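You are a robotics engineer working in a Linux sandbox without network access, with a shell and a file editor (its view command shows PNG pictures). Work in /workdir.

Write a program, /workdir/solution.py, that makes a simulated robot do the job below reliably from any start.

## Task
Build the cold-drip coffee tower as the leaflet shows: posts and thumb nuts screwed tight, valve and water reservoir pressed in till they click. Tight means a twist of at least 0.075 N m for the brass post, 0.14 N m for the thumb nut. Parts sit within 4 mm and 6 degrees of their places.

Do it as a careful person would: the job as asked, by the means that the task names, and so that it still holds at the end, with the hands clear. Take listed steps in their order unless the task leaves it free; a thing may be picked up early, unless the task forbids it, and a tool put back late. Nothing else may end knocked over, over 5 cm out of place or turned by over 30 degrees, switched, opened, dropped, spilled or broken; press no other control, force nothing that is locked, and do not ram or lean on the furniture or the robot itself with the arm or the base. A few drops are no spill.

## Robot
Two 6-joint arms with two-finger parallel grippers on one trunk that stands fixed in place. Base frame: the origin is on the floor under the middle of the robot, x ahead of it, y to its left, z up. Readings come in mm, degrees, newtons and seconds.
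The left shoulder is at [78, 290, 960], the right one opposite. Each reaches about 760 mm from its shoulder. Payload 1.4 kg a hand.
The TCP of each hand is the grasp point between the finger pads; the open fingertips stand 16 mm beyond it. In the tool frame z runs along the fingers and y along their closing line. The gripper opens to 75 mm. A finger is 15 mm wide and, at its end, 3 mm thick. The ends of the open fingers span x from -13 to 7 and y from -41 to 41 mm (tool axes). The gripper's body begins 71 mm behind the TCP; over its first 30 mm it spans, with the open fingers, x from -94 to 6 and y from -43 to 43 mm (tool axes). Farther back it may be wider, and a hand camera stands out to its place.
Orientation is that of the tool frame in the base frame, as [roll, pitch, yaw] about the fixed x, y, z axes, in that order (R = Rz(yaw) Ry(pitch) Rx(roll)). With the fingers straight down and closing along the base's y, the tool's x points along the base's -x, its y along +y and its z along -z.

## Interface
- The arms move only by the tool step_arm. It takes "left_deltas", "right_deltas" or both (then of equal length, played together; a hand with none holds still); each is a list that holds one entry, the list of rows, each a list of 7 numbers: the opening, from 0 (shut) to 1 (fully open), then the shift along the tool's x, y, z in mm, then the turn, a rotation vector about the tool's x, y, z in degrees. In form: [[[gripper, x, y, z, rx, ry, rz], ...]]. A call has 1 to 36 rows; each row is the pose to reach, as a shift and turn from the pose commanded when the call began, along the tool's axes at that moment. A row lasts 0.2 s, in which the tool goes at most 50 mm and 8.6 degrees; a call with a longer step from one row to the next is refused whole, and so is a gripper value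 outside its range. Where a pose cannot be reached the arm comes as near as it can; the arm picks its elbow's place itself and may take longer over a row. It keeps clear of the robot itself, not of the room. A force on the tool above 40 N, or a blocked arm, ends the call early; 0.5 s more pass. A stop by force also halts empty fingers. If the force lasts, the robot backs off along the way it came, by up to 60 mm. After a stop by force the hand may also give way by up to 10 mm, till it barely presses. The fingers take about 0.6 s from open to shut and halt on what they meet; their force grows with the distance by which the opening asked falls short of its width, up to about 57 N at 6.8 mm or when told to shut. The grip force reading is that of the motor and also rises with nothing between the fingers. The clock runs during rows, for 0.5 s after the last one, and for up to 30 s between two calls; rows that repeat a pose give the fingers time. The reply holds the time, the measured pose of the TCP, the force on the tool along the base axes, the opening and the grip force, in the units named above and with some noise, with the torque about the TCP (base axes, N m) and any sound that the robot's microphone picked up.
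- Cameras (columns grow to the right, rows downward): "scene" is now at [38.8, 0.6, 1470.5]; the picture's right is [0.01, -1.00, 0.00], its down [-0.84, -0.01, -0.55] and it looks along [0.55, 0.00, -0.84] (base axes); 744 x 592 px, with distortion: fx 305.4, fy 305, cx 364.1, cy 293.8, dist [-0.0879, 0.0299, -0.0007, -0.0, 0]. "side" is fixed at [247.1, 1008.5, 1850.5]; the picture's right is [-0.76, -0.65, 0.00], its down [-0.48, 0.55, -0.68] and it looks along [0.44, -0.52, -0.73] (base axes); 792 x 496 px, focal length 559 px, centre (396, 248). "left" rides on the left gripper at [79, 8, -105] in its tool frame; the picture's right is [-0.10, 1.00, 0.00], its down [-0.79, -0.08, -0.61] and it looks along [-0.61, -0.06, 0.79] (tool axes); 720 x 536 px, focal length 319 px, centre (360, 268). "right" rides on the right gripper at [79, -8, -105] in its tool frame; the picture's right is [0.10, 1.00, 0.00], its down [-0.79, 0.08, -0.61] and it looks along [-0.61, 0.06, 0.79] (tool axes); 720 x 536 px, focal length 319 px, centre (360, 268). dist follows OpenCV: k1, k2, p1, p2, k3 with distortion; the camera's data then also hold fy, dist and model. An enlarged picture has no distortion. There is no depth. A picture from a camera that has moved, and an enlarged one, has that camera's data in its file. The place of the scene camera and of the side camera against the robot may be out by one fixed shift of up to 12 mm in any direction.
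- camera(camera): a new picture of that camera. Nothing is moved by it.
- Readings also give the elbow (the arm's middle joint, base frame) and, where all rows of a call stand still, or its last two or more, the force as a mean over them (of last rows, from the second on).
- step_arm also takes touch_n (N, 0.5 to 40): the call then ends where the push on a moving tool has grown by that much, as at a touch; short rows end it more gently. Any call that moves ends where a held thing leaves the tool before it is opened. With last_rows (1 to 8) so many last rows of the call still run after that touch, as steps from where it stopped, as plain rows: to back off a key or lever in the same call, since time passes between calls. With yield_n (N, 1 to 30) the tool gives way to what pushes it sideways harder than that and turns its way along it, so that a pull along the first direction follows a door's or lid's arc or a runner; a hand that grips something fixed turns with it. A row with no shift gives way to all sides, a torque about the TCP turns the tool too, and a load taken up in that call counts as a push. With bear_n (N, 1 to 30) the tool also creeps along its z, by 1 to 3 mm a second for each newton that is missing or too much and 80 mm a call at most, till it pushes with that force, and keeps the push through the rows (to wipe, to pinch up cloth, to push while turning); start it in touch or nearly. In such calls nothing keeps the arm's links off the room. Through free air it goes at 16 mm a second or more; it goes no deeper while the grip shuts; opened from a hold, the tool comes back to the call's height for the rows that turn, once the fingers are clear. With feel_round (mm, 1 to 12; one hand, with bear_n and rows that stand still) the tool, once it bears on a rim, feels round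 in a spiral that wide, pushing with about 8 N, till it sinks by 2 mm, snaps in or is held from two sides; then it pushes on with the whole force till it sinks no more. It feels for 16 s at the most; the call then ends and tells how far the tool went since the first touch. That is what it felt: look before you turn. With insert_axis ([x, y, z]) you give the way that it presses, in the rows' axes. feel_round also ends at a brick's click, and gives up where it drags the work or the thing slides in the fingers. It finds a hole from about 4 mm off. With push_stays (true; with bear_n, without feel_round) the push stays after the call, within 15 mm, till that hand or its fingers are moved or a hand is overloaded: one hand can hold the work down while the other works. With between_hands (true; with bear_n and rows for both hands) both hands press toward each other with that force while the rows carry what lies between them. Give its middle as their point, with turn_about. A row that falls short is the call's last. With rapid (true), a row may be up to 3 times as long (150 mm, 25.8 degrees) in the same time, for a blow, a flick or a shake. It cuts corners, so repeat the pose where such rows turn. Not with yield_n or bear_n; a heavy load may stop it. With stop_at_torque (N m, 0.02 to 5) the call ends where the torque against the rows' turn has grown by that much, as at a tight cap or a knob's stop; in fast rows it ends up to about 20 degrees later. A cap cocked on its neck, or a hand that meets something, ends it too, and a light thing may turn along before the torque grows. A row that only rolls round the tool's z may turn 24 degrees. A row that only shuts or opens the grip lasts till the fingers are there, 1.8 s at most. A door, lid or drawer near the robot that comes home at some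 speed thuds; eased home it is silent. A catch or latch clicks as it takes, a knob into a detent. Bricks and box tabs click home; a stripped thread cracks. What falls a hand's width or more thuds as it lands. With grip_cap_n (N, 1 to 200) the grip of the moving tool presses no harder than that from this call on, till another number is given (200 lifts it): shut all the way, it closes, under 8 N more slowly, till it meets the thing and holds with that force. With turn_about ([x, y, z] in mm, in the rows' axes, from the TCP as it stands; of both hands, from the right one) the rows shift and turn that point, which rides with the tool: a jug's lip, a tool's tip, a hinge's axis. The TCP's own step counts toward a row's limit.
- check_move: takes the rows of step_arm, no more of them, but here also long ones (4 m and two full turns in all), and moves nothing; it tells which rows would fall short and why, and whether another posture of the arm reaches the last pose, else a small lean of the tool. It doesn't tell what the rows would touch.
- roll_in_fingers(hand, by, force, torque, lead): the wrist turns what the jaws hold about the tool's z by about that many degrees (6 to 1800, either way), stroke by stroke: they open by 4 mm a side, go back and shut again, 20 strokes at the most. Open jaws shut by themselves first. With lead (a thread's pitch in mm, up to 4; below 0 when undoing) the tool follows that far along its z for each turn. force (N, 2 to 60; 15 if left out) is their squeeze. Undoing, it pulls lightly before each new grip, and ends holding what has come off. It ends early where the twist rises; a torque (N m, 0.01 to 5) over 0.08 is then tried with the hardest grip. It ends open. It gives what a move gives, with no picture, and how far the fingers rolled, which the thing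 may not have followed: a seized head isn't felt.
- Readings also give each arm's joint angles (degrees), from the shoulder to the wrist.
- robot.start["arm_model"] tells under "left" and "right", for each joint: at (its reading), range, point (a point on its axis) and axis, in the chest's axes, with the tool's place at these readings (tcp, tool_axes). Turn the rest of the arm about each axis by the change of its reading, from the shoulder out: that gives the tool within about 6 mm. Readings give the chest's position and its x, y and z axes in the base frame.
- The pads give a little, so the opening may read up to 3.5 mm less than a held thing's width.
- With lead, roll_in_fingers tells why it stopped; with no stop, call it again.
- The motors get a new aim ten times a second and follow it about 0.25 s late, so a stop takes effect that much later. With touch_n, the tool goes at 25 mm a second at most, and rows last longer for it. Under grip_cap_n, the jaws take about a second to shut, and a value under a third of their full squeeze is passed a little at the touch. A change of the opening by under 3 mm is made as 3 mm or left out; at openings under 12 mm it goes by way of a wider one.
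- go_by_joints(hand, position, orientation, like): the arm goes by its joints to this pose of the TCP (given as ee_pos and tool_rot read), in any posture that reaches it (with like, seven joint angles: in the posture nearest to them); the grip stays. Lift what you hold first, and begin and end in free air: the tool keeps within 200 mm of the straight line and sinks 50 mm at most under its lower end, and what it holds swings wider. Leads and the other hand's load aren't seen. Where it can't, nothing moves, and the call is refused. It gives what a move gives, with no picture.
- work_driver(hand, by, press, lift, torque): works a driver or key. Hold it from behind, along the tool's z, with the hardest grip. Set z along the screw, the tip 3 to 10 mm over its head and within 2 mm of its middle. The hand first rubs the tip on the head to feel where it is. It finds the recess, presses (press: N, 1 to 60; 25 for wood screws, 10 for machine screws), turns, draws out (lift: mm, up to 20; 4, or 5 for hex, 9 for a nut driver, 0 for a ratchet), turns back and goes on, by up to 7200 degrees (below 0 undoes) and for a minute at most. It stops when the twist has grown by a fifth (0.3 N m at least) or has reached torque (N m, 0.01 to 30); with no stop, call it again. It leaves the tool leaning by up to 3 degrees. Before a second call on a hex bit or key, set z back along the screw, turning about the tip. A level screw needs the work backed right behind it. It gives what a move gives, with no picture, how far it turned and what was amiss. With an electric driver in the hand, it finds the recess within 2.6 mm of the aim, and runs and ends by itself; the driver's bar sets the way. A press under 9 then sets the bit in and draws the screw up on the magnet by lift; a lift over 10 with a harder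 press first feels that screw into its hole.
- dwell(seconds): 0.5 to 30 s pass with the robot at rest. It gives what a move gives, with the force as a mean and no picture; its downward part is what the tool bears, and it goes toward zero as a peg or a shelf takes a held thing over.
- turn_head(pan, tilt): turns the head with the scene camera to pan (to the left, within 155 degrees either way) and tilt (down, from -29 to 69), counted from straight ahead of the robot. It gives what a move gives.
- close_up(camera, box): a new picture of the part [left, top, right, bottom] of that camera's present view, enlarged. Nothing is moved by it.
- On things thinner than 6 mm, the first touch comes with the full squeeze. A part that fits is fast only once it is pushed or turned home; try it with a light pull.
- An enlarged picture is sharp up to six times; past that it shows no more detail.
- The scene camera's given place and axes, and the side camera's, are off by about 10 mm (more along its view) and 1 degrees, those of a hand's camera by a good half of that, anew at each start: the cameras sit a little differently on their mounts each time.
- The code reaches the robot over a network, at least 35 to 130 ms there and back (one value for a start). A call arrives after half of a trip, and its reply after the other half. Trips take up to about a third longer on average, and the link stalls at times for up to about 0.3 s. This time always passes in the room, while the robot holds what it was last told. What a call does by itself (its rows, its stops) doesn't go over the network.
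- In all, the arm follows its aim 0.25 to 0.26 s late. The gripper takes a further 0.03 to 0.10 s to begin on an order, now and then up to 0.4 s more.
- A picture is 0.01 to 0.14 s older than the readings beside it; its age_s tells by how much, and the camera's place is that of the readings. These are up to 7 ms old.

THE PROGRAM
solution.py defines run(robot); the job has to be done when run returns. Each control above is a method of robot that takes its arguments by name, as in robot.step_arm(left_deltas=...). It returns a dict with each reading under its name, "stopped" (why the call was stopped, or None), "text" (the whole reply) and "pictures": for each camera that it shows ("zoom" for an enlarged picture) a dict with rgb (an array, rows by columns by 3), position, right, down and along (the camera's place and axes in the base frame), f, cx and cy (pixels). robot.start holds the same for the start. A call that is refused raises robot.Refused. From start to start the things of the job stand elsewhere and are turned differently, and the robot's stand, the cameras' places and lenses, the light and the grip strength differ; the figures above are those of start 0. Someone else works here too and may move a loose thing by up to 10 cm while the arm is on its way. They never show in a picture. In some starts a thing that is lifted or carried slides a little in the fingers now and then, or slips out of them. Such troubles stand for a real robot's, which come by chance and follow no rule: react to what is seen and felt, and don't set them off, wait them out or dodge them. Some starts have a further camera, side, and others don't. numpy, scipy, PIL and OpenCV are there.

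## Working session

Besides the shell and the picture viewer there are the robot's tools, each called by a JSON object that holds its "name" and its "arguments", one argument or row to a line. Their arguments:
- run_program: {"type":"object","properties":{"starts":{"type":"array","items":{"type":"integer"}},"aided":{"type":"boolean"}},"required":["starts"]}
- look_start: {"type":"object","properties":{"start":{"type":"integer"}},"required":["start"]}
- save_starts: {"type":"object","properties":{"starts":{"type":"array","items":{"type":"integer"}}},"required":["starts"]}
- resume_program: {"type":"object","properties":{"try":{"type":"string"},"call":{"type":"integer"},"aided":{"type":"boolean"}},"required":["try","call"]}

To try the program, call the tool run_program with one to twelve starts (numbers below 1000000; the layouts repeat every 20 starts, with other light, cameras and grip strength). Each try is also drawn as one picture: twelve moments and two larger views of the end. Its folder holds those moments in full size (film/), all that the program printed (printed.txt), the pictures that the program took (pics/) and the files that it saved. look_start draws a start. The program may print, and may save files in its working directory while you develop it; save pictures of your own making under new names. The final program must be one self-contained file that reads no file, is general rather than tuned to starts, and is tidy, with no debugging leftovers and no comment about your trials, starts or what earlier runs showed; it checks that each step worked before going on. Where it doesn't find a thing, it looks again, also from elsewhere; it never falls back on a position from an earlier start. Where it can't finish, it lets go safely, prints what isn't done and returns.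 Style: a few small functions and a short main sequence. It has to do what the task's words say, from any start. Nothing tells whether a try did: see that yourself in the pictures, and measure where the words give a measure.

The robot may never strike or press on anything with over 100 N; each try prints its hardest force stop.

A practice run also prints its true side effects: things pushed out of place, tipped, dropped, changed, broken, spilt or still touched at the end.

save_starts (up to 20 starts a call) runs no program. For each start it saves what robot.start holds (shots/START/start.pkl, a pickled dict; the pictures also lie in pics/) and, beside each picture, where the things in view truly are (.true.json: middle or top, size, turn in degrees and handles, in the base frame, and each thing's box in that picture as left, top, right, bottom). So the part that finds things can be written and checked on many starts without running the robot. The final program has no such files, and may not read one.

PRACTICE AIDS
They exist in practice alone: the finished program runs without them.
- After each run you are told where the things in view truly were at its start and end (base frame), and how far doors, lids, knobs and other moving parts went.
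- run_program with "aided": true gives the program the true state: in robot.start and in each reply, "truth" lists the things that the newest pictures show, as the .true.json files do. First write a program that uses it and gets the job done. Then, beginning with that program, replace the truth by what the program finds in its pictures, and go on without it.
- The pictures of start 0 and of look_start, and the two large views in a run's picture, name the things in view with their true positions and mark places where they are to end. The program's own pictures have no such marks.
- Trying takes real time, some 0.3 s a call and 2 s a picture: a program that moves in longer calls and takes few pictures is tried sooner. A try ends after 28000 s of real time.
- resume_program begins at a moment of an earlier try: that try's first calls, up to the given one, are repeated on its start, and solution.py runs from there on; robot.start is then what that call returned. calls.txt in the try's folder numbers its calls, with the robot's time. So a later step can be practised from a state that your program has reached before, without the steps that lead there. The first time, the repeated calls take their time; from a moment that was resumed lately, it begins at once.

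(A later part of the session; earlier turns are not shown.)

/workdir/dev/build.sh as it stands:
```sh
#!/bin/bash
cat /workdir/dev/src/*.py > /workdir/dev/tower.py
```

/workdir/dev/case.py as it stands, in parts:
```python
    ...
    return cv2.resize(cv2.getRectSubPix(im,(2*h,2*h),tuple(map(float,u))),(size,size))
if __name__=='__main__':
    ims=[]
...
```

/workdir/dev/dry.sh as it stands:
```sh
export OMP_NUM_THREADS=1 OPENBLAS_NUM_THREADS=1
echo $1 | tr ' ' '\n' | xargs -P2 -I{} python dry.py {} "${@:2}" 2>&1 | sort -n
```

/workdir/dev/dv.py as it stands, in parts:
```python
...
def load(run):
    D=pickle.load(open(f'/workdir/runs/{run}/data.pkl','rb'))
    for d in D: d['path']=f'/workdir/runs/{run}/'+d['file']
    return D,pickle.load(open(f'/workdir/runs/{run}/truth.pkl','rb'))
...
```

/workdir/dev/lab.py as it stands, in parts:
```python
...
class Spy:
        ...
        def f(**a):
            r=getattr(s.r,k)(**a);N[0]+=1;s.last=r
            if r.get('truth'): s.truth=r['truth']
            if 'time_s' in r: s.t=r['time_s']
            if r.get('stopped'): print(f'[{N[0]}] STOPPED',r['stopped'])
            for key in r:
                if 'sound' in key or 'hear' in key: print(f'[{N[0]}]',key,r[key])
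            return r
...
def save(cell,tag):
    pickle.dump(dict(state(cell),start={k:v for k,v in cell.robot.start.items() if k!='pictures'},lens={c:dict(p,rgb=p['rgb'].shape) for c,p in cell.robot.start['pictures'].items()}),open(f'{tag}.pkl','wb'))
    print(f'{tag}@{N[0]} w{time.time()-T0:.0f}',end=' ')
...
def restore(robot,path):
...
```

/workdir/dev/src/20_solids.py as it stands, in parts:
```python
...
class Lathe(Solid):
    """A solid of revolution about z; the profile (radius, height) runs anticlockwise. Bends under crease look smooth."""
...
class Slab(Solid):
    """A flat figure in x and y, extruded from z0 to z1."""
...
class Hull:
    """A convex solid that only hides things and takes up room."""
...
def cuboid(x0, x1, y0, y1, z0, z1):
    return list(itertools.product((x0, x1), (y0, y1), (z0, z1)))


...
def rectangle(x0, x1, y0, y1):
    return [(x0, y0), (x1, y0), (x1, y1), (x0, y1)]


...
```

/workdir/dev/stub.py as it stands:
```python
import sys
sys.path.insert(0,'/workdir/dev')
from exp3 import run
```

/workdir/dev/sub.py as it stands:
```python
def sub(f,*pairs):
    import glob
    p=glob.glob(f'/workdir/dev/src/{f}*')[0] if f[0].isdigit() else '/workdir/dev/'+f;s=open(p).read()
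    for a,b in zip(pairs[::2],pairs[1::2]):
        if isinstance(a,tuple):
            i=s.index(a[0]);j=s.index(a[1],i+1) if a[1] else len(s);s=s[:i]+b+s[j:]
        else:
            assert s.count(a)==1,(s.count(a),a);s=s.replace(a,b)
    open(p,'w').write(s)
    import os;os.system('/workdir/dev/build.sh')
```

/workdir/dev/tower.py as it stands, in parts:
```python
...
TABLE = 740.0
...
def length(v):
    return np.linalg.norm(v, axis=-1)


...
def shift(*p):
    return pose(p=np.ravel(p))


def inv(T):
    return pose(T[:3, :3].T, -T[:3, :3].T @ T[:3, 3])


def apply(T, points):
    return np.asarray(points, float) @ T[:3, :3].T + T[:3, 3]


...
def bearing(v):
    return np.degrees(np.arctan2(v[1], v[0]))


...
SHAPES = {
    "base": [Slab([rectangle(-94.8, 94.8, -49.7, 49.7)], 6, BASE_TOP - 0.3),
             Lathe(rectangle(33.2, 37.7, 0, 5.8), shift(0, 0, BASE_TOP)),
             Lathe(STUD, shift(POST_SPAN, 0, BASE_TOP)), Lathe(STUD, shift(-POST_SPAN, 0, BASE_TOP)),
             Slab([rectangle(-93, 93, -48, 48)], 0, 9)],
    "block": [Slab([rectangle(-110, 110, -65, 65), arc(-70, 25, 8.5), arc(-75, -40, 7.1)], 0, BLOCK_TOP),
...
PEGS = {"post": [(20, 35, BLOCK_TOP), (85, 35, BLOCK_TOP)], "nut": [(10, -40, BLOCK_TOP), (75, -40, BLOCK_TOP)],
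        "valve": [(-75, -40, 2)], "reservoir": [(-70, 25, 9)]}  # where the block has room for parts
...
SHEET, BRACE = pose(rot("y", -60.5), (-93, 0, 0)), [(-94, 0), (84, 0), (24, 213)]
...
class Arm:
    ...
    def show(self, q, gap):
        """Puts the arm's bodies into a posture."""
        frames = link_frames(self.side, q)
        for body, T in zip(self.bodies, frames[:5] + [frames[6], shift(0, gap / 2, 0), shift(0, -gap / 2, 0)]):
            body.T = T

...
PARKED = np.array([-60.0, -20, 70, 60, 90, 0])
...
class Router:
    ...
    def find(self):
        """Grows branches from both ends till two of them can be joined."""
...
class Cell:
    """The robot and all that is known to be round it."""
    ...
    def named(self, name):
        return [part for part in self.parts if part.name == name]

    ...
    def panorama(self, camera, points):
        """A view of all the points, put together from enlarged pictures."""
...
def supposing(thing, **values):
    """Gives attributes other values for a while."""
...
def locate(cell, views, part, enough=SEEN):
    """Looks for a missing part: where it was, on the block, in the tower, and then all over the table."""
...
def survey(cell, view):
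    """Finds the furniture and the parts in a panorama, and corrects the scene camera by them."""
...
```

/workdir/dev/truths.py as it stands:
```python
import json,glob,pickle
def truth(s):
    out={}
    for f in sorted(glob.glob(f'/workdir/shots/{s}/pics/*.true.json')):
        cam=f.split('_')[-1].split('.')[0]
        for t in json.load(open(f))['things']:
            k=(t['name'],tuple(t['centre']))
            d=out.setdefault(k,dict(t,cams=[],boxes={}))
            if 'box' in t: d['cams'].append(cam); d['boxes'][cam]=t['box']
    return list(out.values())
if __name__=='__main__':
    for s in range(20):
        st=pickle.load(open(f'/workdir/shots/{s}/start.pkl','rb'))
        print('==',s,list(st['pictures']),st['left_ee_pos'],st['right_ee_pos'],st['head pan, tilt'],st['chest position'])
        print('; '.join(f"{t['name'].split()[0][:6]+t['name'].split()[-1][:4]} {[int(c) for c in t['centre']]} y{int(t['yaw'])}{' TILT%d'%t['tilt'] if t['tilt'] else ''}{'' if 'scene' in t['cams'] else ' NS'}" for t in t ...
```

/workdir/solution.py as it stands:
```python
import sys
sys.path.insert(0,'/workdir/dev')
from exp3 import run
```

View /tmp/a.jpg

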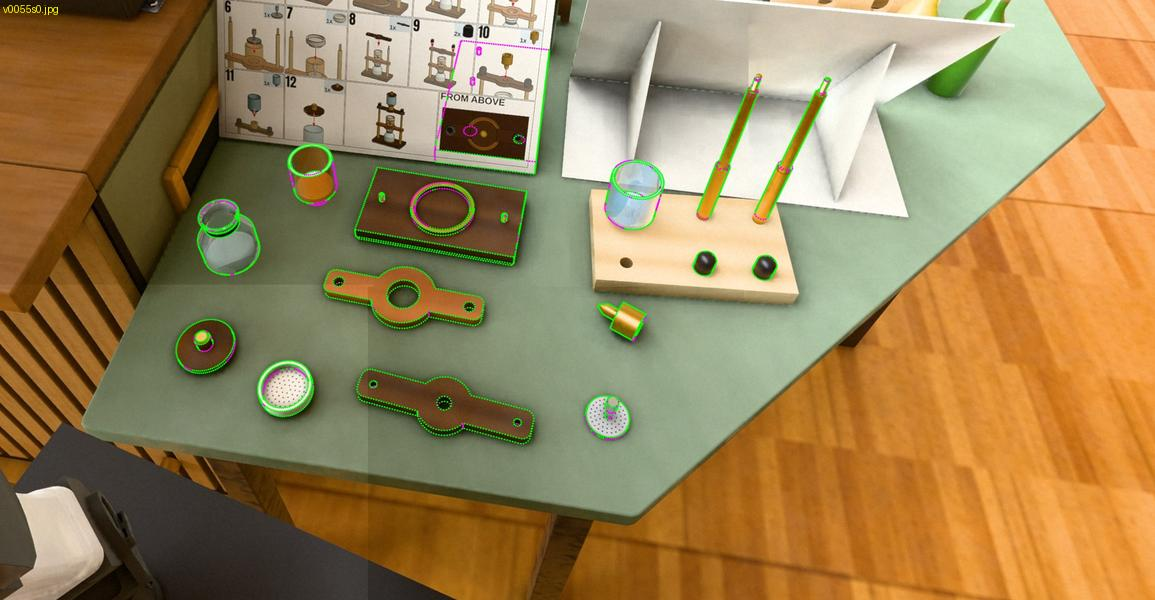

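```bash
cd /workdir/dev; cat src/25_parts.py | cut -c1-170; grep -n "class \|def " src/20_solids.py | head -50; sed -n '/^class Lathe/,/def edges/p' src/20_solids.py
```

```text
# ---------------------------------------------------------------- the parts

POST_SPAN = 75.0
BASE_TOP, BLOCK_TOP = 20.0, 24.0


def shelf(half_width, disc, hole, eye):
    a, r = np.degrees(np.arcsin(half_width / disc)), 9
    half = np.vstack([arc(90 - r, r - half_width, r, -90, 0), arc(90 - r, half_width - r, r, 0, 90),
                      arc(0, 0, disc, a, 180 - a)])
    holes = [arc(0, 0, hole), arc(POST_SPAN, 0, eye), arc(-POST_SPAN, 0, eye)]
    return [Slab([np.vstack([half, -half])] + holes, 0, 12)]


STUD = [(0, 0), (2.9, 0), (2.9, 10), (2.1, 11), (0, 11)]
SHAPES = {
    "base": [Slab([rectangle(-94.8, 94.8, -49.7, 49.7)], 6, BASE_TOP - 0.3),
             Lathe(rectangle(33.2, 37.7, 0, 5.8), shift(0, 0, BASE_TOP)),
             Lathe(STUD, shift(POST_SPAN, 0, BASE_TOP)), Lathe(STUD, shift(-POST_SPAN, 0, BASE_TOP)),
             Slab([rectangle(-93, 93, -48, 48)], 0, 9)],
    "block": [Slab([rectangle(-110, 110, -65, 65), arc(-70, 25, 8.5), arc(-75, -40, 7.1)], 0, BLOCK_TOP),
              *(Lathe(rectangle(0, 2.6, 0, 10), shift(x, 35, BLOCK_TOP)) for x in (20, 85))],
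    "wide shelf": shelf(15, 36, 18.2, 6.2),
    "narrow shelf": shelf(15, 28, 7.2, 3.7),
    "post": [Lathe([(0, 0), (7.9, 0), (7.9, 90), (5.5, 90), (5.5, 204.5), (2.9, 206.3), (2.9, 223), (2.1, 224), (0, 224)])],
    "flask": [Lathe([(0, 0), (29.5, 0), (32, 4), (32, 36), (18.7, 59), (19.5, 59), (19.5, 66), (18.7, 66), (22, 75),
                     (19.5, 75), (16.5, 66), (0, 40)])],
    "chamber": [Lathe([(0, 0), (16, 0), (17.5, 1.5), (17.5, 16), (26, 16), (26, 66), (23, 66), (23, 19), (0, 19)])],
    "filter": [Lathe([(0, 0), (21.5, 0), (21.5, 4), (2.8, 4), (2.8, 24), (5.5, 24), (5.5, 38), (0, 38)])],
    "spreader": [Lathe([(0, 0), (21.6, 0), (21.6, 7), (27, 7), (27, 19), (23.4, 19), (23.4, 9), (0, 9)])],
    "nut": [Lathe([(0, 0), (10.9, 0), (10.9, 17.6), (7.2, 23.1), (0, 23.1)], crease=60)],
    "valve": [Lathe([(0, 0), (1.8, 0), (6.5, 8.5), (6.5, 22), (15.8, 22), (15.8, 48), (9.5, 48), (8.2, 46), (8.2, 30), (0, 30)])],
    "reservoir": [Lathe([(0, 0), (7, 0), (7, 15), (16, 15), (29, 29), (29, 85), (26, 85), (26, 32), (0, 20)])],
    "cover": [Lathe([(0, 0), (25, 0), (25, 7), (30, 7), (30, 12), (8, 12), (8, 27), (6, 29), (0, 29)])],
}
LONG = ("post", "wide shelf", "narrow shelf")
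WEIGHTS = {"post": 1.0, "flask": 0.8, "reservoir": 0.6}
TINTS = {"base": (-22, 19, 3), "block": (32, 12, 7), "wide shelf": (5, 34, 26), "narrow shelf": (-14, 21, 5), "post": (0, 23, 36),
         "flask": (7, 2, -8), "chamber": (-9, 19, 19), "filter": (26, 9, -15), "spreader": (20, 10, -6), "nut": (-30, 12, -3),
         "valve": (9, 18, 37), "reservoir": (19, 2, -24), "cover": (-26, 19, 6)}  # Lab colours, less the table's
PEGS = {"post": [(20, 35, BLOCK_TOP), (85, 35, BLOCK_TOP)], "nut": [(10, -40, BLOCK_TOP), (75, -40, BLOCK_TOP)],
        "valve": [(-75, -40, 2)], "reservoir": [(-70, 25, 9)]}  # where the block has room for parts

# The furniture, measured from the front left corner of the table top: x into the table, y to the left.
TABLE_EDGES = [Wire([(300, 0, 0), (0, 0, 0), (0, -548.5, 0), (300, -849, 0)]), Wire([(0, 0, -26), (0, -548.5, -26), (300, -849, -26)])]
SHEET, BRACE = pose(rot("y", -60.5), (-93, 0, 0)), [(-94, 0), (84, 0), (24, 213)]
FURNITURE = {
    "table": [Hull([(x, y, z) for x, y in ((0, 0), (0, -549), (594, -1145), (1160, -1145), (1160, 0)) for z in (0, -25)])],
    "counter": [Hull(cuboid(27, 1200, 0, 600, 148, 180)), Hull(cuboid(60, 1200, 12, 600, -300, 150)),
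                Hull(cuboid(400, 900, 55, 550, 180, 420)), Hull(cuboid(65, 130, 150, 285, 180, 355))],
    "leaflet": [Slab([rectangle(0, 303, -210, 210)], 0, 2, SHEET), Slab([rectangle(-94, 93, -210, 210)], 0, 2)]
    + [Slab([BRACE], y - 1, y + 1, pose(rot("x", 90))) for y in (-126, 126)],
}
LEAFLETS = [shift(495, -217, 0), pose(rot("z", 180), (495, -665, 0))]  # where to look for them


# ---------------------------------------------------------------- the robot's shape

def finger(side):
    """One finger, with its inner face at y = 0. A section is its z, least and greatest x, and thickness."""
    sections = [(15.5, -7.5, 6.8, 3), (-15, -30, 7, 8), (-37, -47, 7, 18), (-50, -93, 7, 24), (-78, -93, 7, 26)]
    return [Hull([p for z, x0, x1, thick in pair for p in cuboid(x0, x1, 0, side * thick, z, z)])
            for pair in zip(sections, sections[1:])]


FINGER_OUTLINE = np.array([(-45.3, 0.7, -40.1), (-33.5, 1.1, -19.4), (-16.7, 0, -0.1), (-4, 0, 14), (5.9, 0.2, 14.7),
                           (6.7, 2.7, 14.6), (6.8, 7.5, -12.7), (7.1, 16.5, -34.8), (7.4, 23, -51.2)])
FINGERS, FINGERTIP = [finger(1), finger(-1)], np.array([6.0, 0, 15])
PALM = [Hull(cuboid(-94, 6, -43, 43, -101, -71)),
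        Balls([(x, 0, -118, 13) for x in (0, 20, 40, 60)] + [(87, y, -116, 19) for y in (-7, 7)] + [(-92, 0, -96, 22)])]
LINKS = [[Balls([(0, 0, -45, 50), (20, 0, 0, 52)])],
         [Balls([(0, 0, z, 44) for z in range(44, 264, 44)])],
         [Balls([(0, 0, 0, 52)] + [(x, 0, 60, 40) for x in range(45, 245, 40)])],
         [Balls([(0, 0, 0, 47), (40, 0, 60, 40), (74, 0, 50, 36), (74, 0, 72, 42)])],
         [Balls([(x, 0, 0, 37) for x in (-15, 15, 45)])]]
TRUNK = [Hull(cuboid(-90, 165, -400, 400, 840, 895)), Hull(cuboid(-100, -20, -40, 40, 890, 1500)),
         Hull(cuboid(-100, 70, -70, 70, 1400, 1520))]


3:class Solid:
6:    def __init__(self, loops, at):
17:    def flat_distance(self, a, b):
24:def along(a, b, step):
31:def corners(loop):
36:class Lathe(Solid):
39:    def __init__(self, profile, at=np.eye(4), crease=32):
45:    def distance(self, P):
48:    def edges(self, eye, step):
67:class Slab(Solid):
70:    def __init__(self, loops, z0, z1, at=np.eye(4)):
74:    def distance(self, P):
79:    def edges(self, eye, step):
93:class Hull:
96:    def __init__(self, points):
100:    def distance(self, P):
104:class Balls:
107:    def __init__(self, rows):
112:    def distance(self, P):
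116:class Wire:
119:    def __init__(self, points):
123:    def distance(self, P):
126:    def edges(self, eye, step):
131:def skin(solid):
145:def cuboid(x0, x1, y0, y1, z0, z1):
149:def arc(x, y, r, a0=0, a1=352.5):
154:def rectangle(x0, x1, y0, y1):
158:class Body:
161:    def __init__(self, name, solids=(), T=None, parent=None):
165:    def world(self):
169:    def middle(self):
173:    def at(self, T):
176:    def chain(self):
179:    def attach(self, parent):
182:    def skin(self, margin=0):
186:    def distance(self, points, limit=130):
196:    def edges(self, eye, step):
204:    def hides(self, points, eye, margin):
class Lathe(Solid):
    """A solid of revolution about z; the profile (radius, height) runs anticlockwise. Bends under crease look smooth."""

    def __init__(self, profile, at=np.eye(4), crease=32):
        super().__init__([profile], at)
        self.crease = crease
        (_, z0), (r, z1) = self.loops[0].min(0), self.loops[0].max(0)
        self.box = np.array([[-r, -r, z0], [r, r, z1]])

    def distance(self, P):
        return self.flat_distance(np.hypot(P[..., 0], P[..., 1]), P[..., 2])

    def edges(self, eye, step):
```

```bash
cd /workdir; grep "LOOK\|##" runs/037_start87/moves.txt | awk '$1>=897' | sed 's/| base[^|]*//; s/| block[^|]*//; s/| [a-z]* shelf[^|]*//g; s/| \(flask\|chamber\|filter\|spreader\|cover\|valve\)[^|]*//g' | cut -c1-200 | head -12; tail -20 runs/037_start87/moves.txt | grep -v "##" | tail -2 | cut -c1-100; ls runs/037_start87/pics | head -12 | tr '\n' ' '; sed -n '/^def pano/,/^def /p' dev/dv.py dev/lab.py; sed -n 196,220p dev/src/20_solids.py
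```

```text
897 LOOK 0.72 ['right', 'scene', 'left'] left [-0.12  0.65 -0.34] 0.29 right [ 0.75 -0.04 -0.66] 0.51 
897 ## narrow shelf aside 0.9 height 0.3 turned 0.4
897 ## STEP 8 nut
906 LOOK 0.76 ['scene'] | nut 62,0.93 [0.23 0.02 0.  ] [ 0.  0. -0.] | nut 63,0.91 [ 0.16 -0.02  0.  ] [ 0.  0. -0.] | reservoir 288,0.65 [0.31 0.   0.  ] [-0.  0. -0.] 
906 ## PLAN nut 0.1s [('left', 6, 21.8, 19, 45)]
910 LOOK 0.51 ['left', 'scene'] left [-1.72 -4.85 -0.76] 0.44 | nut 72,0.04 [ 0.17 -0.44  0.  ] [-0. -0. -0.]
912 LOOK 0.57 ['left', 'scene'] left [  8.29   1.24 -13.01] 4.56 | nut 75,0.08 [ 0.87 -0.78  0.03] [-0.  0. -0.]
912 ## TROUBLE the nut is not where it was expected ['do_step', 'mount', 'set_in', 'fetch', 'pick', 'sight']
920 LOOK 0.74 ['scene'] | nut 62,0.01 [-0.  0. -0.] [-0.  0.  0.] | nut 63,0.91 [-0.08 -0.02 -0.  ] [ 0.  0. -0.] | reservoir 288,0.66 [-0.11 -0.01  0.  ] [ 0. -0.  0.] 
920 ## PLAN nut 11.1s None
924 LOOK 0.49 ['right', 'scene'] right [-4.17 -3.32  2.76] 0.84 | nut 74,0.12 [ 0.36 -0.59  0.46] [-0.15 -0.02  0.  ]
926 LOOK 0.63 ['right', 'scene'] right [  2.31  -7.16 -14.74] 3.63 | nut 96,0.68 [-9.24  1.36 10.2 ] [ 6.36 -5.06 -1.63]
924 LOOK 0.49 ['right', 'scene'] right [-4.17 -3.32  2.76] 0.84 | wide shelf 0,0.00 [0. 0. 0.] [0. 0
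926 LOOK 0.63 ['right', 'scene'] right [  2.31  -7.16 -14.74] 3.63 | wide shelf 0,0.00 [0. 0. 0.] [0
000_left.json 000_left.png 000_right.json 000_right.png 000_scene.json 000_scene.png 000_side.json 000_side.png 004_zoom.json 004_zoom.png 005_zoom.json 005_zoom.png def pano(s):
    d=os.path.dirname(latest('park',s));cell=restore(None,d+'/park.pkl')
    v=View(dict(rgb=cv2.imread(d+'/pano.png')[...,::-1],f=1400,cx=1050,cy=965),cell.head)
    tr=pickle.load(open(d+'/truth.pkl','rb'))
    return cell,v,tr
_locate=tower.locate
def locate(cell,views,part,*a):
    def edges(self, eye, step):
        rows = []
        for solid in self.solids:
            T = self.world @ solid.at
            local = solid.edges(apply(inv(T), eye), step)
            rows.append(np.hstack([apply(T, local[:, :3]), local[:, 3:] @ T[:3, :3].T]))
        return np.vstack(rows)

    def hides(self, points, eye, margin):
        """Which of the points lie behind this body, grown by a margin, as seen from the eye."""
        hidden = np.zeros(len(points), bool)
        for solid in self.solids:
            back = inv(self.world @ solid.at)
            P = apply(back, points)
            ray = apply(back, eye) - P
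            D = unit(ray) + 1e-9
            ends = (solid.box[:, None] + np.array([-1, 1])[:, None, None] * max(margin, 0) - P) / D
            t0, t1 = np.maximum(ends.min(0).max(1), 0), np.minimum(ends.max(0).min(1), length(ray) - 45)
            hit = np.flatnonzero((t1 > t0) & ~hidden)
            if len(hit):
                t = t0[hit, None] + (t1 - t0)[hit, None] * np.linspace(0.02, 0.99, 40) ** 1.3
                hidden[hit] = solid.distance(P[hit, None] + t[..., None] * D[hit, None]).min(1) < margin
        return hidden
```

```bash
cd /workdir/dev; cat > ed.py <<'EOF'
from sub import sub
sub('25','''# where the block has room for parts
''','''# where the block has room for parts
STOCK = [Lathe(SHAPES[name][0].loops[0], shift(peg), 60) for name in ("post", "nut") for peg in PEGS[name]]
''','''Slab([rectangle(-94, 93, -210, 210)], 0, 2)]
''','''Slab([rectangle(-94, 93, -210, 210)], 0, 2),
                Hull(apply(SHEET, cuboid(10, 295, -205, 205, -13, 0)))]
''')
sub('20','''        for solid in self.solids:
            T = self.world @ solid.at
            local''','''        for solid in (solid for solid in self.solids if not isinstance(solid, Hull)):
            T = self.world @ solid.at
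            local''')
sub('60','''    for part in list(cell.missing):
        locate(cell, [view], part)
''','''    with supposing(cell.block, solids=SHAPES["block"] + STOCK):
        locate(cell, [view], cell.block)
    for part in list(cell.missing):
        locate(cell, [view], part)
''')
sub('70','before = [(body, body.T) for body in freedoms]','before = [(body, body.T) for body in [*freedoms, arm.frame, arm.partner.frame]]')
sub('45','''    def find(self):
        """Grows branches from both ends till two of them can be joined."""''','''    def find(self, slack):
        """Grows branches from both ends till two can be joined; bit by bit, it allows slack mm less room at the start."""''',
'''            branch = trees[side][int''','''            self.least[0] -= slack / 1200
            branch = trees[side][int''','.find(), 20)','.find(self.attempt), 20)')
EOF
python ed.py; sed -n '/^class Hull/,/^class Balls/p;/^def skin/,/^def cuboid/p' src/20_solids.py; sed -n '/^def load/,/^def /p' dv.py | head; cat ../runs/037_start87/pics/004_zoom.json | head -c 400; ls ../runs | awk -F_ '$1>=23' | tr '\n' ' '
```

```text
class Hull:
    """A convex solid that only hides things and takes up room."""

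    def __init__(self, points):
        self.at, self.planes = np.eye(4), np.unique(ConvexHull(points).equations.round(5), axis=0)
        self.box = np.array([np.min(points, 0), np.max(points, 0)], float)

    def distance(self, P):
        return (P @ self.planes[:, :3].T + self.planes[:, 3]).max(-1)


class Balls:
def skin(solid):
    """Rows of point and radius that cover a solid's surface, for measuring its distance from others."""
    if isinstance(solid, Balls):
        return solid.rows
    step = np.clip(np.ptp(solid.box, axis=0).prod() ** (1 / 3) / 3, 7, 20)
    axes = [np.linspace(low, high, int((high - low) / step) + 2) for low, high in solid.box.T]
    P = np.stack(np.meshgrid(*axes), -1).reshape(-1, 3)
    P = P[np.abs(solid.distance(P) - 0.25 * step) < 0.5 * step]
    for _ in range(4):
        normal = unit(np.stack([solid.distance(P + d) - solid.distance(P - d) for d in np.eye(3) / 2], -1))
        P = P - normal * solid.distance(P)[:, None]
    return np.c_[apply(solid.at, P), np.zeros(len(P))]


def cuboid(x0, x1, y0, y1, z0, z1):
def load(run):
    D=pickle.load(open(f'/workdir/runs/{run}/data.pkl','rb'))
    for d in D: d['path']=f'/workdir/runs/{run}/'+d['file']
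    return D,pickle.load(open(f'/workdir/runs/{run}/truth.pkl','rb'))
def pic(d): return dict(d['pic'],rgb=cv2.imread(d['path'])[...,::-1])
{"position": [45.0, 37.3, 1486.7], "right": [0.3801, -0.925, 0.0], "down": [-0.6744, -0.2771, -0.6844], "along": [0.6331, 0.2601, -0.7291], "f": 1297.8, "cx": 1288.6, "cy": 574.6, "age_s": 0.102}023_start21 023_start27 023_start28 024_start28 025_start28 026_start21 027_start28 028_start41 028_start53 028_start54 029_start53 030_start44 030_start45 030_start50 031_start51 031_start52 031_start55 032_start60 032_start61 032_start62 033_start70 033_start73 033_start74 034_start63 034_start65 034_start70 035_start66 035_start69 035_start76 035_start77 035_start78 035_start79 036_start20 036_start22 036_start25 036_start27 036_start29 036_start30 036_start34 036_start38 037_start80 037_start83 037_start84 037_start85 037_start87 037_start88 037_start90 037_start91 037_start92 037_start94 037_start95 037_start98 
```

```bash
cd /workdir/dev; cat > t70.py <<'EOF'
"""offline survey from a run folder's first enlarged pictures"""
from lab import *
import lab,glob,json,io
lab.note=lambda *a:None
def getpic(f): return dict(json.load(open(f)),rgb=cv2.imread(f[:-4]+'png')[...,::-1])
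def replay(run):
    d=f'/workdir/runs/{run}/pics';s=int(run.split('start')[1]);ref=restore(None,f'cells_old/{s%20+20}.pkl')
    ref.robot.start['pictures']['scene']=getpic(d+'/000_scene.json');cell=Cell(ref.robot)
    for a in cell.arms: a.posture=PARKED;a.show(PARKED,75)
    tiles=map(getpic,sorted(glob.glob(d+'/0[01]?_zoom.json')));cell.enlarged=lambda *a:next(tiles)
    return ref,cell,cell.panorama(cell.head,cuboid(200,950,-700,700,TABLE,TABLE+100))
if __name__=='__main__':
  for run in sys.argv[1:]:
    ref,cell,v=replay(run);t=time.process_time();o=io.StringIO()
    with contextlib.redirect_stdout(o): survey(cell,v)
    low=[x for x in o.getvalue().split('; ') if x and float(x.split()[-1])<.62 or 'block' in x]
    G=ref.furniture[1].T@inv(cell.furniture[1].T)
    E=[(p.name,min((apply(G,p.middle)-q.middle for q in ref.named(p.name)),key=length,default=np.zeros(3))) for p in cell.parts];m=np.median([e for _,e in E],0)
    print(run,'%.0fs'%(time.process_time()-t),low,[p.name for p in cell.missing],[(n,int(length(e-m))) for n,e in E if length(e-m)>3],round(bearing((inv(ref.block.T)@G@cell.block.T)[:,0])),[int(length((G@a.T-b.T)[:3,3])) for a,b in zip(cell.furniture[3:],ref.furniture[3:])],flush=True)
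EOF
export OMP_NUM_THREADS=1 OPENBLAS_NUM_THREADS=1; echo 037_start84 037_start87 037_start94 037_start92 | xargs -n1 -P2 python t70.py
```

```text
037_start84 94s ['block 0.81'] [] [] 0 [0, 1]
037_start87 97s ['block 0.74'] [] [] 0 [0, 1]
037_start92 118s ['block 0.79', 'reservoir 0.53'] [] [] 0 [0, 0]
037_start94 133s ['base 0.6', 'block 0.75', 'valve 0.55'] [] [] 0 [0, 0]
```

```bash
cd /workdir/dev; export OMP_NUM_THREADS=1 OPENBLAS_NUM_THREADS=1; (ls ../runs | grep -E '^(028|030|031|032|033|034_start6|035|037_start(80|83|85|88|90|91|95|98))' | xargs -n1 -P2 python t70.py > /tmp/sv2.txt 2>&1 &); cd ..; for s in 83 88 91 92 95; do echo $s $(grep -h "twist" runs/037_start$s/moves.txt | awk '{printf "%d ", $4*100}'); done
```

```text
83 -1 0 3 3 2 3 6 0 2 3 1 1 3 3 4 17 19 1 -1 5 4 4 -2 4 4 -3 9 -4 -3 1 5 2 23 3 4 6 0 5 2 6 4 4 5 4 3 5 2 5 3 4 1 4 1 15 87 4 1 4 4 5 2 6 3 7 3 6 1 0 1 5 3 27 62
88 3 0 5 5 3 -1 4 3 -2 -2 1 5 1 4 2 9 10 11 15 3 4 1 4 2 6 6 5 3 3 4 6 1 3 2 3 18 20 6 3 1 3 5 3 -1 1 0 4 5 3 3 3 6 3 5 2 3 9 3 5 2 5 3 9 24 24 7 0 2 2 4 3 -2 -3 1 5 3 1 5 4 -1 5 3 5 5 18 28
91 2 0 3 3 6 2 2 4 5 0 1 2 5 36 -2 -2 7 3 1 0 2 2 3 1 -1 -1 2 1 4 -1 5 6 0 0 -2 -1 0 3 5 4 13 16 6 5 4 -1 5 2 8 -1 0 3 0 10 3 6 5 3 28 3 5 0 1 6 5 2 1 3 6 5 2 4 0 5 5 0 1 6 2 4 7 4 7 27 37
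92 2 5 2 1 3 0 3 0 1 -2 1 5 1 1 5 19 22 2 6 3 6 5 1 2 3 2 3 4 -2 1 1 2 3 -1 3 2 4 1 3 6 7 3 15 17 5 5 3 5 3 -3 6 4 1 3 1 5 9 1 8 0 4 0 11 34 5 6 3 2 3 4 3 3 5 6 4 7 2 2 7 6 6 7 5 5 7 4 12 8 18 36
95 1 0 2 1 2 5 4 4 -1 1 2 0 -3 3 4 3 5 3 3 0 30 0 6 0 4 4 3 3 4 6 4 4 3 4 3 4 5 7 1 22 3 1 2 2 3 6 -1 1 3 -4 0 0 4 3 5 2 0 5 1 4 5 4 16 15 27 28 2 5 3 3 6 5 4 -3 2 5 6 3 4 1 -2 1 3 5 2 2 4 3 25 34
```

```bash
cd /workdir; grep -il "crack\|thud" runs/037*/odd.txt; sleep 560; cat /tmp/sv2.txt
```

```text
028_start41 100s ['block 0.81'] [] [] 0 [0, 1]
028_start53 101s ['block 0.75'] [] [] 0 [0, 2]
030_start44 88s ['block 0.8'] [] [] 0 [0, 1]
028_start54 115s ['block 0.89'] [] [] 0 [0, 0]
030_start45 116s ['block 0.74', 'reservoir 0.52'] [] [] 0 [3, 0]
030_start50 108s ['block 0.85'] [] [] 0 [0, 1]
031_start51 107s ['block 0.87'] [] [] 0 [0, 0]
031_start52 110s ['block 0.81'] [] [] 0 [0, 0]
031_start55 104s ['block 0.81'] [] [] 0 [0, 0]
032_start60 98s ['block 0.83'] [] [] 0 [0, 0]
```

```bash
sleep 575
```

```text
(no output)
```

```bash
for i in $(seq 57); do pgrep -f t70.py >/dev/null || break; sleep 10; done; tail -n +11 /tmp/sv2.txt | sed 's/_start/:/; s/ \[\] \[\] 0//'
```

```text
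032:61 95s ['block 0.78'] [0, 1]
032:62 104s ['block 0.85'] [0, 0]
033:70 111s ['block 0.83'] [0, 1]
033:73 100s ['block 0.82'] [9, 1]
034:63 112s ['block 0.66'] [9, 0]
033:74 133s ['base 0.61', 'block 0.86', 'valve 0.57'] [0, 0]
034:65 115s ['block 0.84', 'reservoir 0.58'] [3, 0]
035:66 106s ['block 0.87'] [0, 1]
035:69 111s ['block 0.8', 'reservoir 0.57'] [0, 1]
035:76 116s ['block 0.81'] [9, 0]
035:78 83s ['block 0.69'] [0, 1]
035:77 100s ['block 0.78', 'reservoir 0.58'] [0, 1]
035:79 92s ['block 0.86'] [0, 0]
037:80 87s ['block 0.85'] [0, 0]
037:83 94s ['block 0.79'] [0, 0]
037:85 100s ['block 0.84'] [3, 0]
037:88 108s ['block 0.79'] [0, 0]
Traceback (most recent call last):
  File "/workdir/dev/t70.py", line 14, in <module>
    ref,cell,v=replay(run);t=time.process_time();o=io.StringIO()
               ~~~~~~^^^^^
  File "/workdir/dev/t70.py", line 11, in replay
    return ref,cell,cell.panorama(cell.head,cuboid(200,950,-700,700,TABLE,TABLE+100))
                    ~~~~~~~~~~~~~^^^^^^^^^^^^^^^^^^^^^^^^^^^^^^^^^^^^^^^^^^^^^^^^^^^^
  File "/workdir/dev/tower.py", line 1034, in panorama
    tile = self.enlarged(camera, (corner + np.add(index, 0.5) * TILE) / f, 0.53 * TILE[1] / f)
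  File "/workdir/dev/t70.py", line 10, in <lambda>
    tiles=map(getpic,sorted(glob.glob(d+'/0[01]?_zoom.json')));cell.enlarged=lambda *a:next(tiles)
                                                                                       ~~~~^^^^^^^
StopIteration
037:90 114s ['block 0.86'] [0, 1]
037:95 114s ['block 0.83'] [0, 0]
037:98 103s ['block 0.79'] [0, 1]
```

```bash
cd /workdir; cp dev/tower.py dev/tower_v8.py; cd dev; timeout 400 bash dry.sh "81 84" post flask | cut -c1-200; cmp stub.py ../solution.py
```

```text
81 47s poR72 poR90 flL
84 55s poR102 poR144 flR
```

{"name": "run_program", "arguments": {
  "starts": [101,102,104,106,107,109,110,113,116,117,118,119]
}}

```text
start 101: the program ran to its end; ended at 1771 s after 1024 calls; force stops 0; side effects: none; picture: runs/038_start101/film.png
truly, at the start (base frame, mm): drip tower base middle [531.0, 13.0, 755.0], turned -94.0 degrees; wide-holed shelf middle [425.0, 25.0, 746.0], turned -93.0 degrees; narrow-holed shelf middle [312.0, 40.0, 746.0], turned -107.0 degrees; coffee flask middle [484.0, 310.0, 777.0], turned 1.0 degrees; amber brewing chamber middle [358.0, 214.0, 773.0], turned 158.0 degrees; steel filter middle [270.0, -121.0, 759.0], turned 68.0 degrees; drip spreader middle [548.0, 205.0, 749.0], turned 18.0 degrees; reservoir cover middle [345.0, 306.0, 754.0], turned -22.0 degrees; brass post middle [529.0, -246.0, 876.0], turned -96.0 degrees; thumb nut middle [455.0, -228.0, 776.0], turned -96.0 degrees; brass post middle [522.0, -310.0, 876.0], turned -96.0 degrees; thumb nut middle [448.0, -293.0, 776.0], turned -96.0 degrees; drip valve middle [342.0, -115.0, 756.0], turned -46.0 degrees; water reservoir middle [528.0, -155.0, 792.0], turned -96.0 degrees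; parts block middle [496.0, -222.0, 757.0], turned -96.0 degrees; leaflet middle [747.0, 137.0, 873.0], turned -98.0 degrees
truly, at the end (base frame, mm): drip tower base middle [530.0, 13.0, 755.0], turned -94.0 degrees; wide-holed shelf middle [530.0, 13.0, 856.0], turned -94.0 degrees; narrow-holed shelf middle [531.0, 14.0, 971.0], turned -94.0 degrees; coffee flask middle [531.0, 12.0, 797.0], turned -7.0 degrees; amber brewing chamber middle [531.0, 13.0, 879.0], turned 140.0 degrees; steel filter middle [530.0, 14.0, 885.0], turned 98.0 degrees; drip spreader middle [530.0, 13.0, 915.0], turned -1.0 degrees; reservoir cover middle [530.0, 13.0, 1081.0], turned -102.0 degrees; brass post middle [535.0, 88.0, 872.0], turned -65.0 degrees; thumb nut middle [535.0, 88.0, 989.0], turned -85.0 degrees; brass post middle [525.0, -62.0, 872.0], turned -66.0 degrees; thumb nut middle [525.0, -62.0, 989.0], turned -100.0 degrees; drip valve middle [531.0, 14.0, 979.0], turned -143.0 degrees; water reservoir middle [531.0, 14.0, 1031.0], turned -107.0 degrees; menu stand middle [380.0, 611.0, 1006.0], turned -104.0 degrees
truly, parts that move: till key seven slides from 0 (shut) to 4 (open) mm: -0 at the start, -0 to -0 on the way, -0 at the end
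base 0.77; block 0.82; wide shelf 0.94; narrow shelf 0.91; post 0.91; post 0.91; flask 0.75; chamber 0.85; filter 0.8; spreader 0.88; nut 0.78; nut 0.77; valve 0.89; reservoir 0.82; cover 0.88; step0@50 w786 The post is screwed down, with a twist of 0.27 N m.
step1@180 w1164 The post is screwed down, with a twist of 0.43 N m.
step2@295 w1502 step3@341 w1588 step4@428 w1758 step5@471 w1838 step6@514 w1911 step7@555 w1988 step8@629 w2137 The nut is screwed down, with a twist of 0.26 N m.
step9@745 w2718 The nut is screwed down, with a twist of 0.20 N m.
step10@859 w3257 [927] heard snap
step11@929 w3387 [983] heard snap
step12@985 w3501 The tower is built.

start 102: the simulator could not run this start; take another

start 104: the simulator could not run this start; take another

start 106: the program ran to its end; ended at 1881 s after 1063 calls; force stops 0; side effects: none; picture: runs/038_start106/film.png
truly, at the start (base frame, mm): drip tower base middle [628.0, -3.0, 755.0], turned -102.0 degrees; wide-holed shelf middle [519.0, 37.0, 746.0], turned -103.0 degrees; narrow-holed shelf middle [441.0, 69.0, 746.0], turned -101.0 degrees; coffee flask middle [585.0, 184.0, 777.0], turned -15.0 degrees; amber brewing chamber middle [680.0, 169.0, 773.0], turned -141.0 degrees; steel filter middle [393.0, -108.0, 759.0], turned -37.0 degrees; drip spreader middle [492.0, 266.0, 749.0], turned -18.0 degrees; reservoir cover middle [643.0, 285.0, 754.0], turned 170.0 degrees; brass post middle [575.0, -259.0, 876.0], turned -84.0 degrees; thumb nut middle [500.0, -257.0, 776.0], turned -84.0 degrees; brass post middle [582.0, -324.0, 876.0], turned -84.0 degrees; thumb nut middle [507.0, -322.0, 776.0], turned -84.0 degrees; drip valve middle [355.0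, 63.0, 756.0], turned 49.0 degrees; water reservoir middle [462.0, -29.0, 771.0], turned -136.0 degrees; menu stand middle [549.0, 615.0, 1006.0], turned -111.0 degrees; parts block middle [538.0, -243.0, 757.0], turned -84.0 degrees
truly, at the end (base frame, mm): drip tower base middle [627.0, -4.0, 755.0], turned -103.0 degrees; wide-holed shelf middle [627.0, -4.0, 856.0], turned -103.0 degrees; narrow-holed shelf middle [626.0, -5.0, 971.0], turned -103.0 degrees; coffee flask middle [627.0, -5.0, 797.0], turned -25.0 degrees; amber brewing chamber middle [627.0, -3.0, 879.0], turned -163.0 degrees; steel filter middle [626.0, -4.0, 885.0], turned -28.0 degrees; drip spreader middle [627.0, -3.0, 915.0], turned -87.0 degrees; reservoir cover middle [626.0, -6.0, 1081.0], turned 111.0 degrees; brass post middle [643.0, 69.0, 872.0], turned -64.0 degrees; thumb nut middle [643.0, 69.0, 989.0], turned -91.0 degrees; brass post middle [610.0, -77.0, 872.0], turned -65.0 degrees; thumb nut middle [610.0, -77.0, 989.0], turned -72.0 degrees; drip valve middle [626.0, -5.0, 979.0], turned 151.0 degrees; water reservoir middle [626.0, -5.0, 1031.0], turned -91.0 degrees
base 0.74; block 0.87; wide shelf 0.78; narrow shelf 0.89; post 0.93; post 0.91; flask 0.7; chamber 0.76; filter 0.77; spreader 0.9; nut 0.84; nut 0.82; valve 0.91; reservoir 0.92; cover 0.82; step0@48 w822 The post is screwed down, with a twist of 0.20 N m.
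step1@158 w1166 The post is screwed down, with a twist of 0.27 N m.
step2@279 w1497 step3@329 w1586 step4@406 w1740 reservoir 0.86; step5@451 w1838 step6@498 w1923 Trying the spreader again: the spreader is not where it was expected.
spreader 0.9; step7@568 w2077 step8@631 w2203 The nut is screwed down, with a twist of 0.35 N m.
step9@749 w2833 The nut is screwed down, with a twist of 0.36 N m.
step10@877 w3444 [931] heard snap
step11@933 w3557 [987] heard snap
step12@989 w3676 The tower is built.

start 107: the program ran to its end; ended at 1861 s after 1113 calls; force stops 0; side effects: none; picture: runs/038_start107/film.png
truly, at the start (base frame, mm): drip tower base middle [562.0, 250.0, 755.0], turned -80.0 degrees; wide-holed shelf middle [442.0, 248.0, 746.0], turned -81.0 degrees; narrow-holed shelf middle [342.0, 159.0, 746.0], turned -84.0 degrees; coffee flask middle [424.0, 461.0, 777.0], turned 89.0 degrees; amber brewing chamber middle [539.0, 411.0, 773.0], turned -128.0 degrees; steel filter middle [393.0, 3.0, 759.0], turned 11.0 degrees; drip spreader middle [296.0, 314.0, 749.0], turned 162.0 degrees; reservoir cover middle [308.0, 417.0, 754.0], turned 97.0 degrees; brass post middle [665.0, -41.0, 876.0], turned -73.0 degrees; thumb nut middle [591.0, -53.0, 776.0], turned -73.0 degrees; brass post middle [684.0, -103.0, 876.0], turned -73.0 degrees; thumb nut middle [609.0, -116.0, 776.0], turned -73.0 degrees; drip valve middle [501.0, 19.0, 756.0], turned -12.0 degrees; water reservoir middle [629.0, 42.0, 792.0], turned -73.0 degrees
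truly, at the end (base frame, mm): drip tower base middle [566.0, 249.0, 755.0], turned -77.0 degrees; wide-holed shelf middle [566.0, 250.0, 856.0], turned -78.0 degrees; narrow-holed shelf middle [565.0, 249.0, 971.0], turned -78.0 degrees; coffee flask middle [567.0, 248.0, 797.0], turned 53.0 degrees; amber brewing chamber middle [568.0, 250.0, 879.0], turned -145.0 degrees; steel filter middle [566.0, 250.0, 885.0], turned 44.0 degrees; drip spreader middle [567.0, 250.0, 915.0], turned -145.0 degrees; reservoir cover middle [565.0, 249.0, 1081.0], turned 17.0 degrees; brass post middle [550.0, 323.0, 872.0], turned -31.0 degrees; thumb nut middle [550.0, 322.0, 989.0], turned -42.0 degrees; brass post middle [582.0, 176.0, 872.0], turned -40.0 degrees; thumb nut middle [582.0, 176.0, 989.0], turned -68.0 degrees; drip valve middle [565.0, 249.0, 979.0], turned 156.0 degrees; water reservoir middle [565.0, 249.0, 1031.0], turned -55.0 degrees; menu stand middle [233.0, 722.0, 1006.0], turned -85.0 degrees
base 0.76; block 0.82; wide shelf 0.91; narrow shelf 0.9; post 0.92; post 0.91; flask 0.68; chamber 0.7; filter 0.77; spreader 0.82; nut 0.82; nut 0.8; valve 0.9; reservoir 0.76; cover 0.88; step0@53 w764 The post is screwed down, with a twist of 0.18 N m.
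step1@160 w1074 The post is screwed down, with a twist of 0.12 N m.
step2@370 w1608 step3@410 w1682 step4@502 w1875 step5@546 w1952 step6@591 w2028 step7@631 w2115 step8@695 w2240 The nut is screwed down, with a twist of 0.33 N m.
step9@805 w2728 The nut is screwed down, with a twist of 0.27 N m.
step10@937 w3415 [1006] heard snap
step11@1008 w3554 [1072] heard snap
step12@1074 w3690 The tower is built.

start 109: the simulator could not run this start; take another

start 110: the simulator could not run this start; take another

start 113: the simulator could not run this start; take another

start 116: the simulator could not run this start; take another

start 117: the simulator could not run this start; take another

start 118: the program ran to its end; ended at 1804 s after 1049 calls; force stops 0; side effects: none; picture: runs/038_start118/film.png
truly, at the start (base frame, mm): drip tower base middle [525.0, 89.0, 755.0], turned -97.0 degrees; wide-holed shelf middle [411.0, 45.0, 746.0], turned -89.0 degrees; narrow-holed shelf middle [308.0, 55.0, 746.0], turned 76.0 degrees; coffee flask middle [380.0, 205.0, 777.0], turned -165.0 degrees; amber brewing chamber middle [273.0, 302.0, 773.0], turned -41.0 degrees; steel filter middle [327.0, -149.0, 759.0], turned 5.0 degrees; drip spreader middle [417.0, 319.0, 749.0], turned 149.0 degrees; reservoir cover middle [537.0, 259.0, 754.0], turned -15.0 degrees; brass post middle [539.0, -231.0, 876.0], turned -86.0 degrees; thumb nut middle [463.0, -226.0, 776.0], turned -85.0 degrees; brass post middle [544.0, -295.0, 876.0], turned -86.0 degrees; thumb nut middle [468.0, -291.0, 776.0], turned -86.0 degrees; drip valve middle [524.0, -57.0, 756.0], turned 81.0 degrees; water reservoir middle [522.0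, -142.0, 792.0], turned -86.0 degrees; parts block middle [502.0, -213.0, 757.0], turned -86.0 degrees; menu stand middle [305.0, 614.0, 1006.0], turned -97.0 degrees
truly, at the end (base frame, mm): drip tower base middle [524.0, 89.0, 755.0], turned -97.0 degrees; wide-holed shelf middle [524.0, 89.0, 856.0], turned -97.0 degrees; narrow-holed shelf middle [525.0, 90.0, 971.0], turned -97.0 degrees; coffee flask middle [526.0, 89.0, 797.0], turned 176.0 degrees; amber brewing chamber middle [525.0, 90.0, 879.0], turned -129.0 degrees; steel filter middle [523.0, 90.0, 885.0], turned 46.0 degrees; drip spreader middle [526.0, 90.0, 915.0], turned 129.0 degrees; reservoir cover middle [526.0, 91.0, 1081.0], turned -35.0 degrees; brass post middle [534.0, 164.0, 872.0], turned -44.0 degrees; thumb nut middle [534.0, 164.0, 989.0], turned -69.0 degrees; brass post middle [515.0, 15.0, 872.0], turned -56.0 degrees; thumb nut middle [515.0, 15.0, 989.0], turned -78.0 degrees; drip valve middle [525.0, 90.0, 979.0], turned 11.0 degrees; water reservoir middle [525.0, 90.0, 1031.0], turned -67.0 degrees; menu stand middle [305.0, 614.0, 1006.0], turned -97.0 degrees
truly, parts that move: till key seven slides from 0 (shut) to 4 (open) mm: -0 at the start, -0 to -0 on the way, -0 at the end
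base 0.68; block 0.74; wide shelf 0.94; narrow shelf 0.93; post 0.87; post 0.86; flask 0.73; chamber 0.87; filter 0.78; spreader 0.91; nut 0.81; nut 0.81; valve 0.93; reservoir 0.77; cover 0.84; step0@49 w748 The post is screwed down, with a twist of 0.15 N m.
step1@179 w1118 The post is screwed down, with a twist of 0.18 N m.
step2@307 w1491 step3@356 w1574 step4@448 w1747 Trying the chamber again: the chamber is not where it was expected.
chamber 0.82; step5@505 w1854 step6@549 w1930 step7@586 w2002 step8@650 w2144 The nut is screwed down, with a twist of 0.32 N m.
step9@763 w2688 The nut is screwed down, with a twist of 0.47 N m.
step10@875 w3279 [948] heard snap
step11@950 w3452 [1006] heard snap
step12@1008 w3568 The tower is built.

start 119: the simulator could not run this start; take another
```

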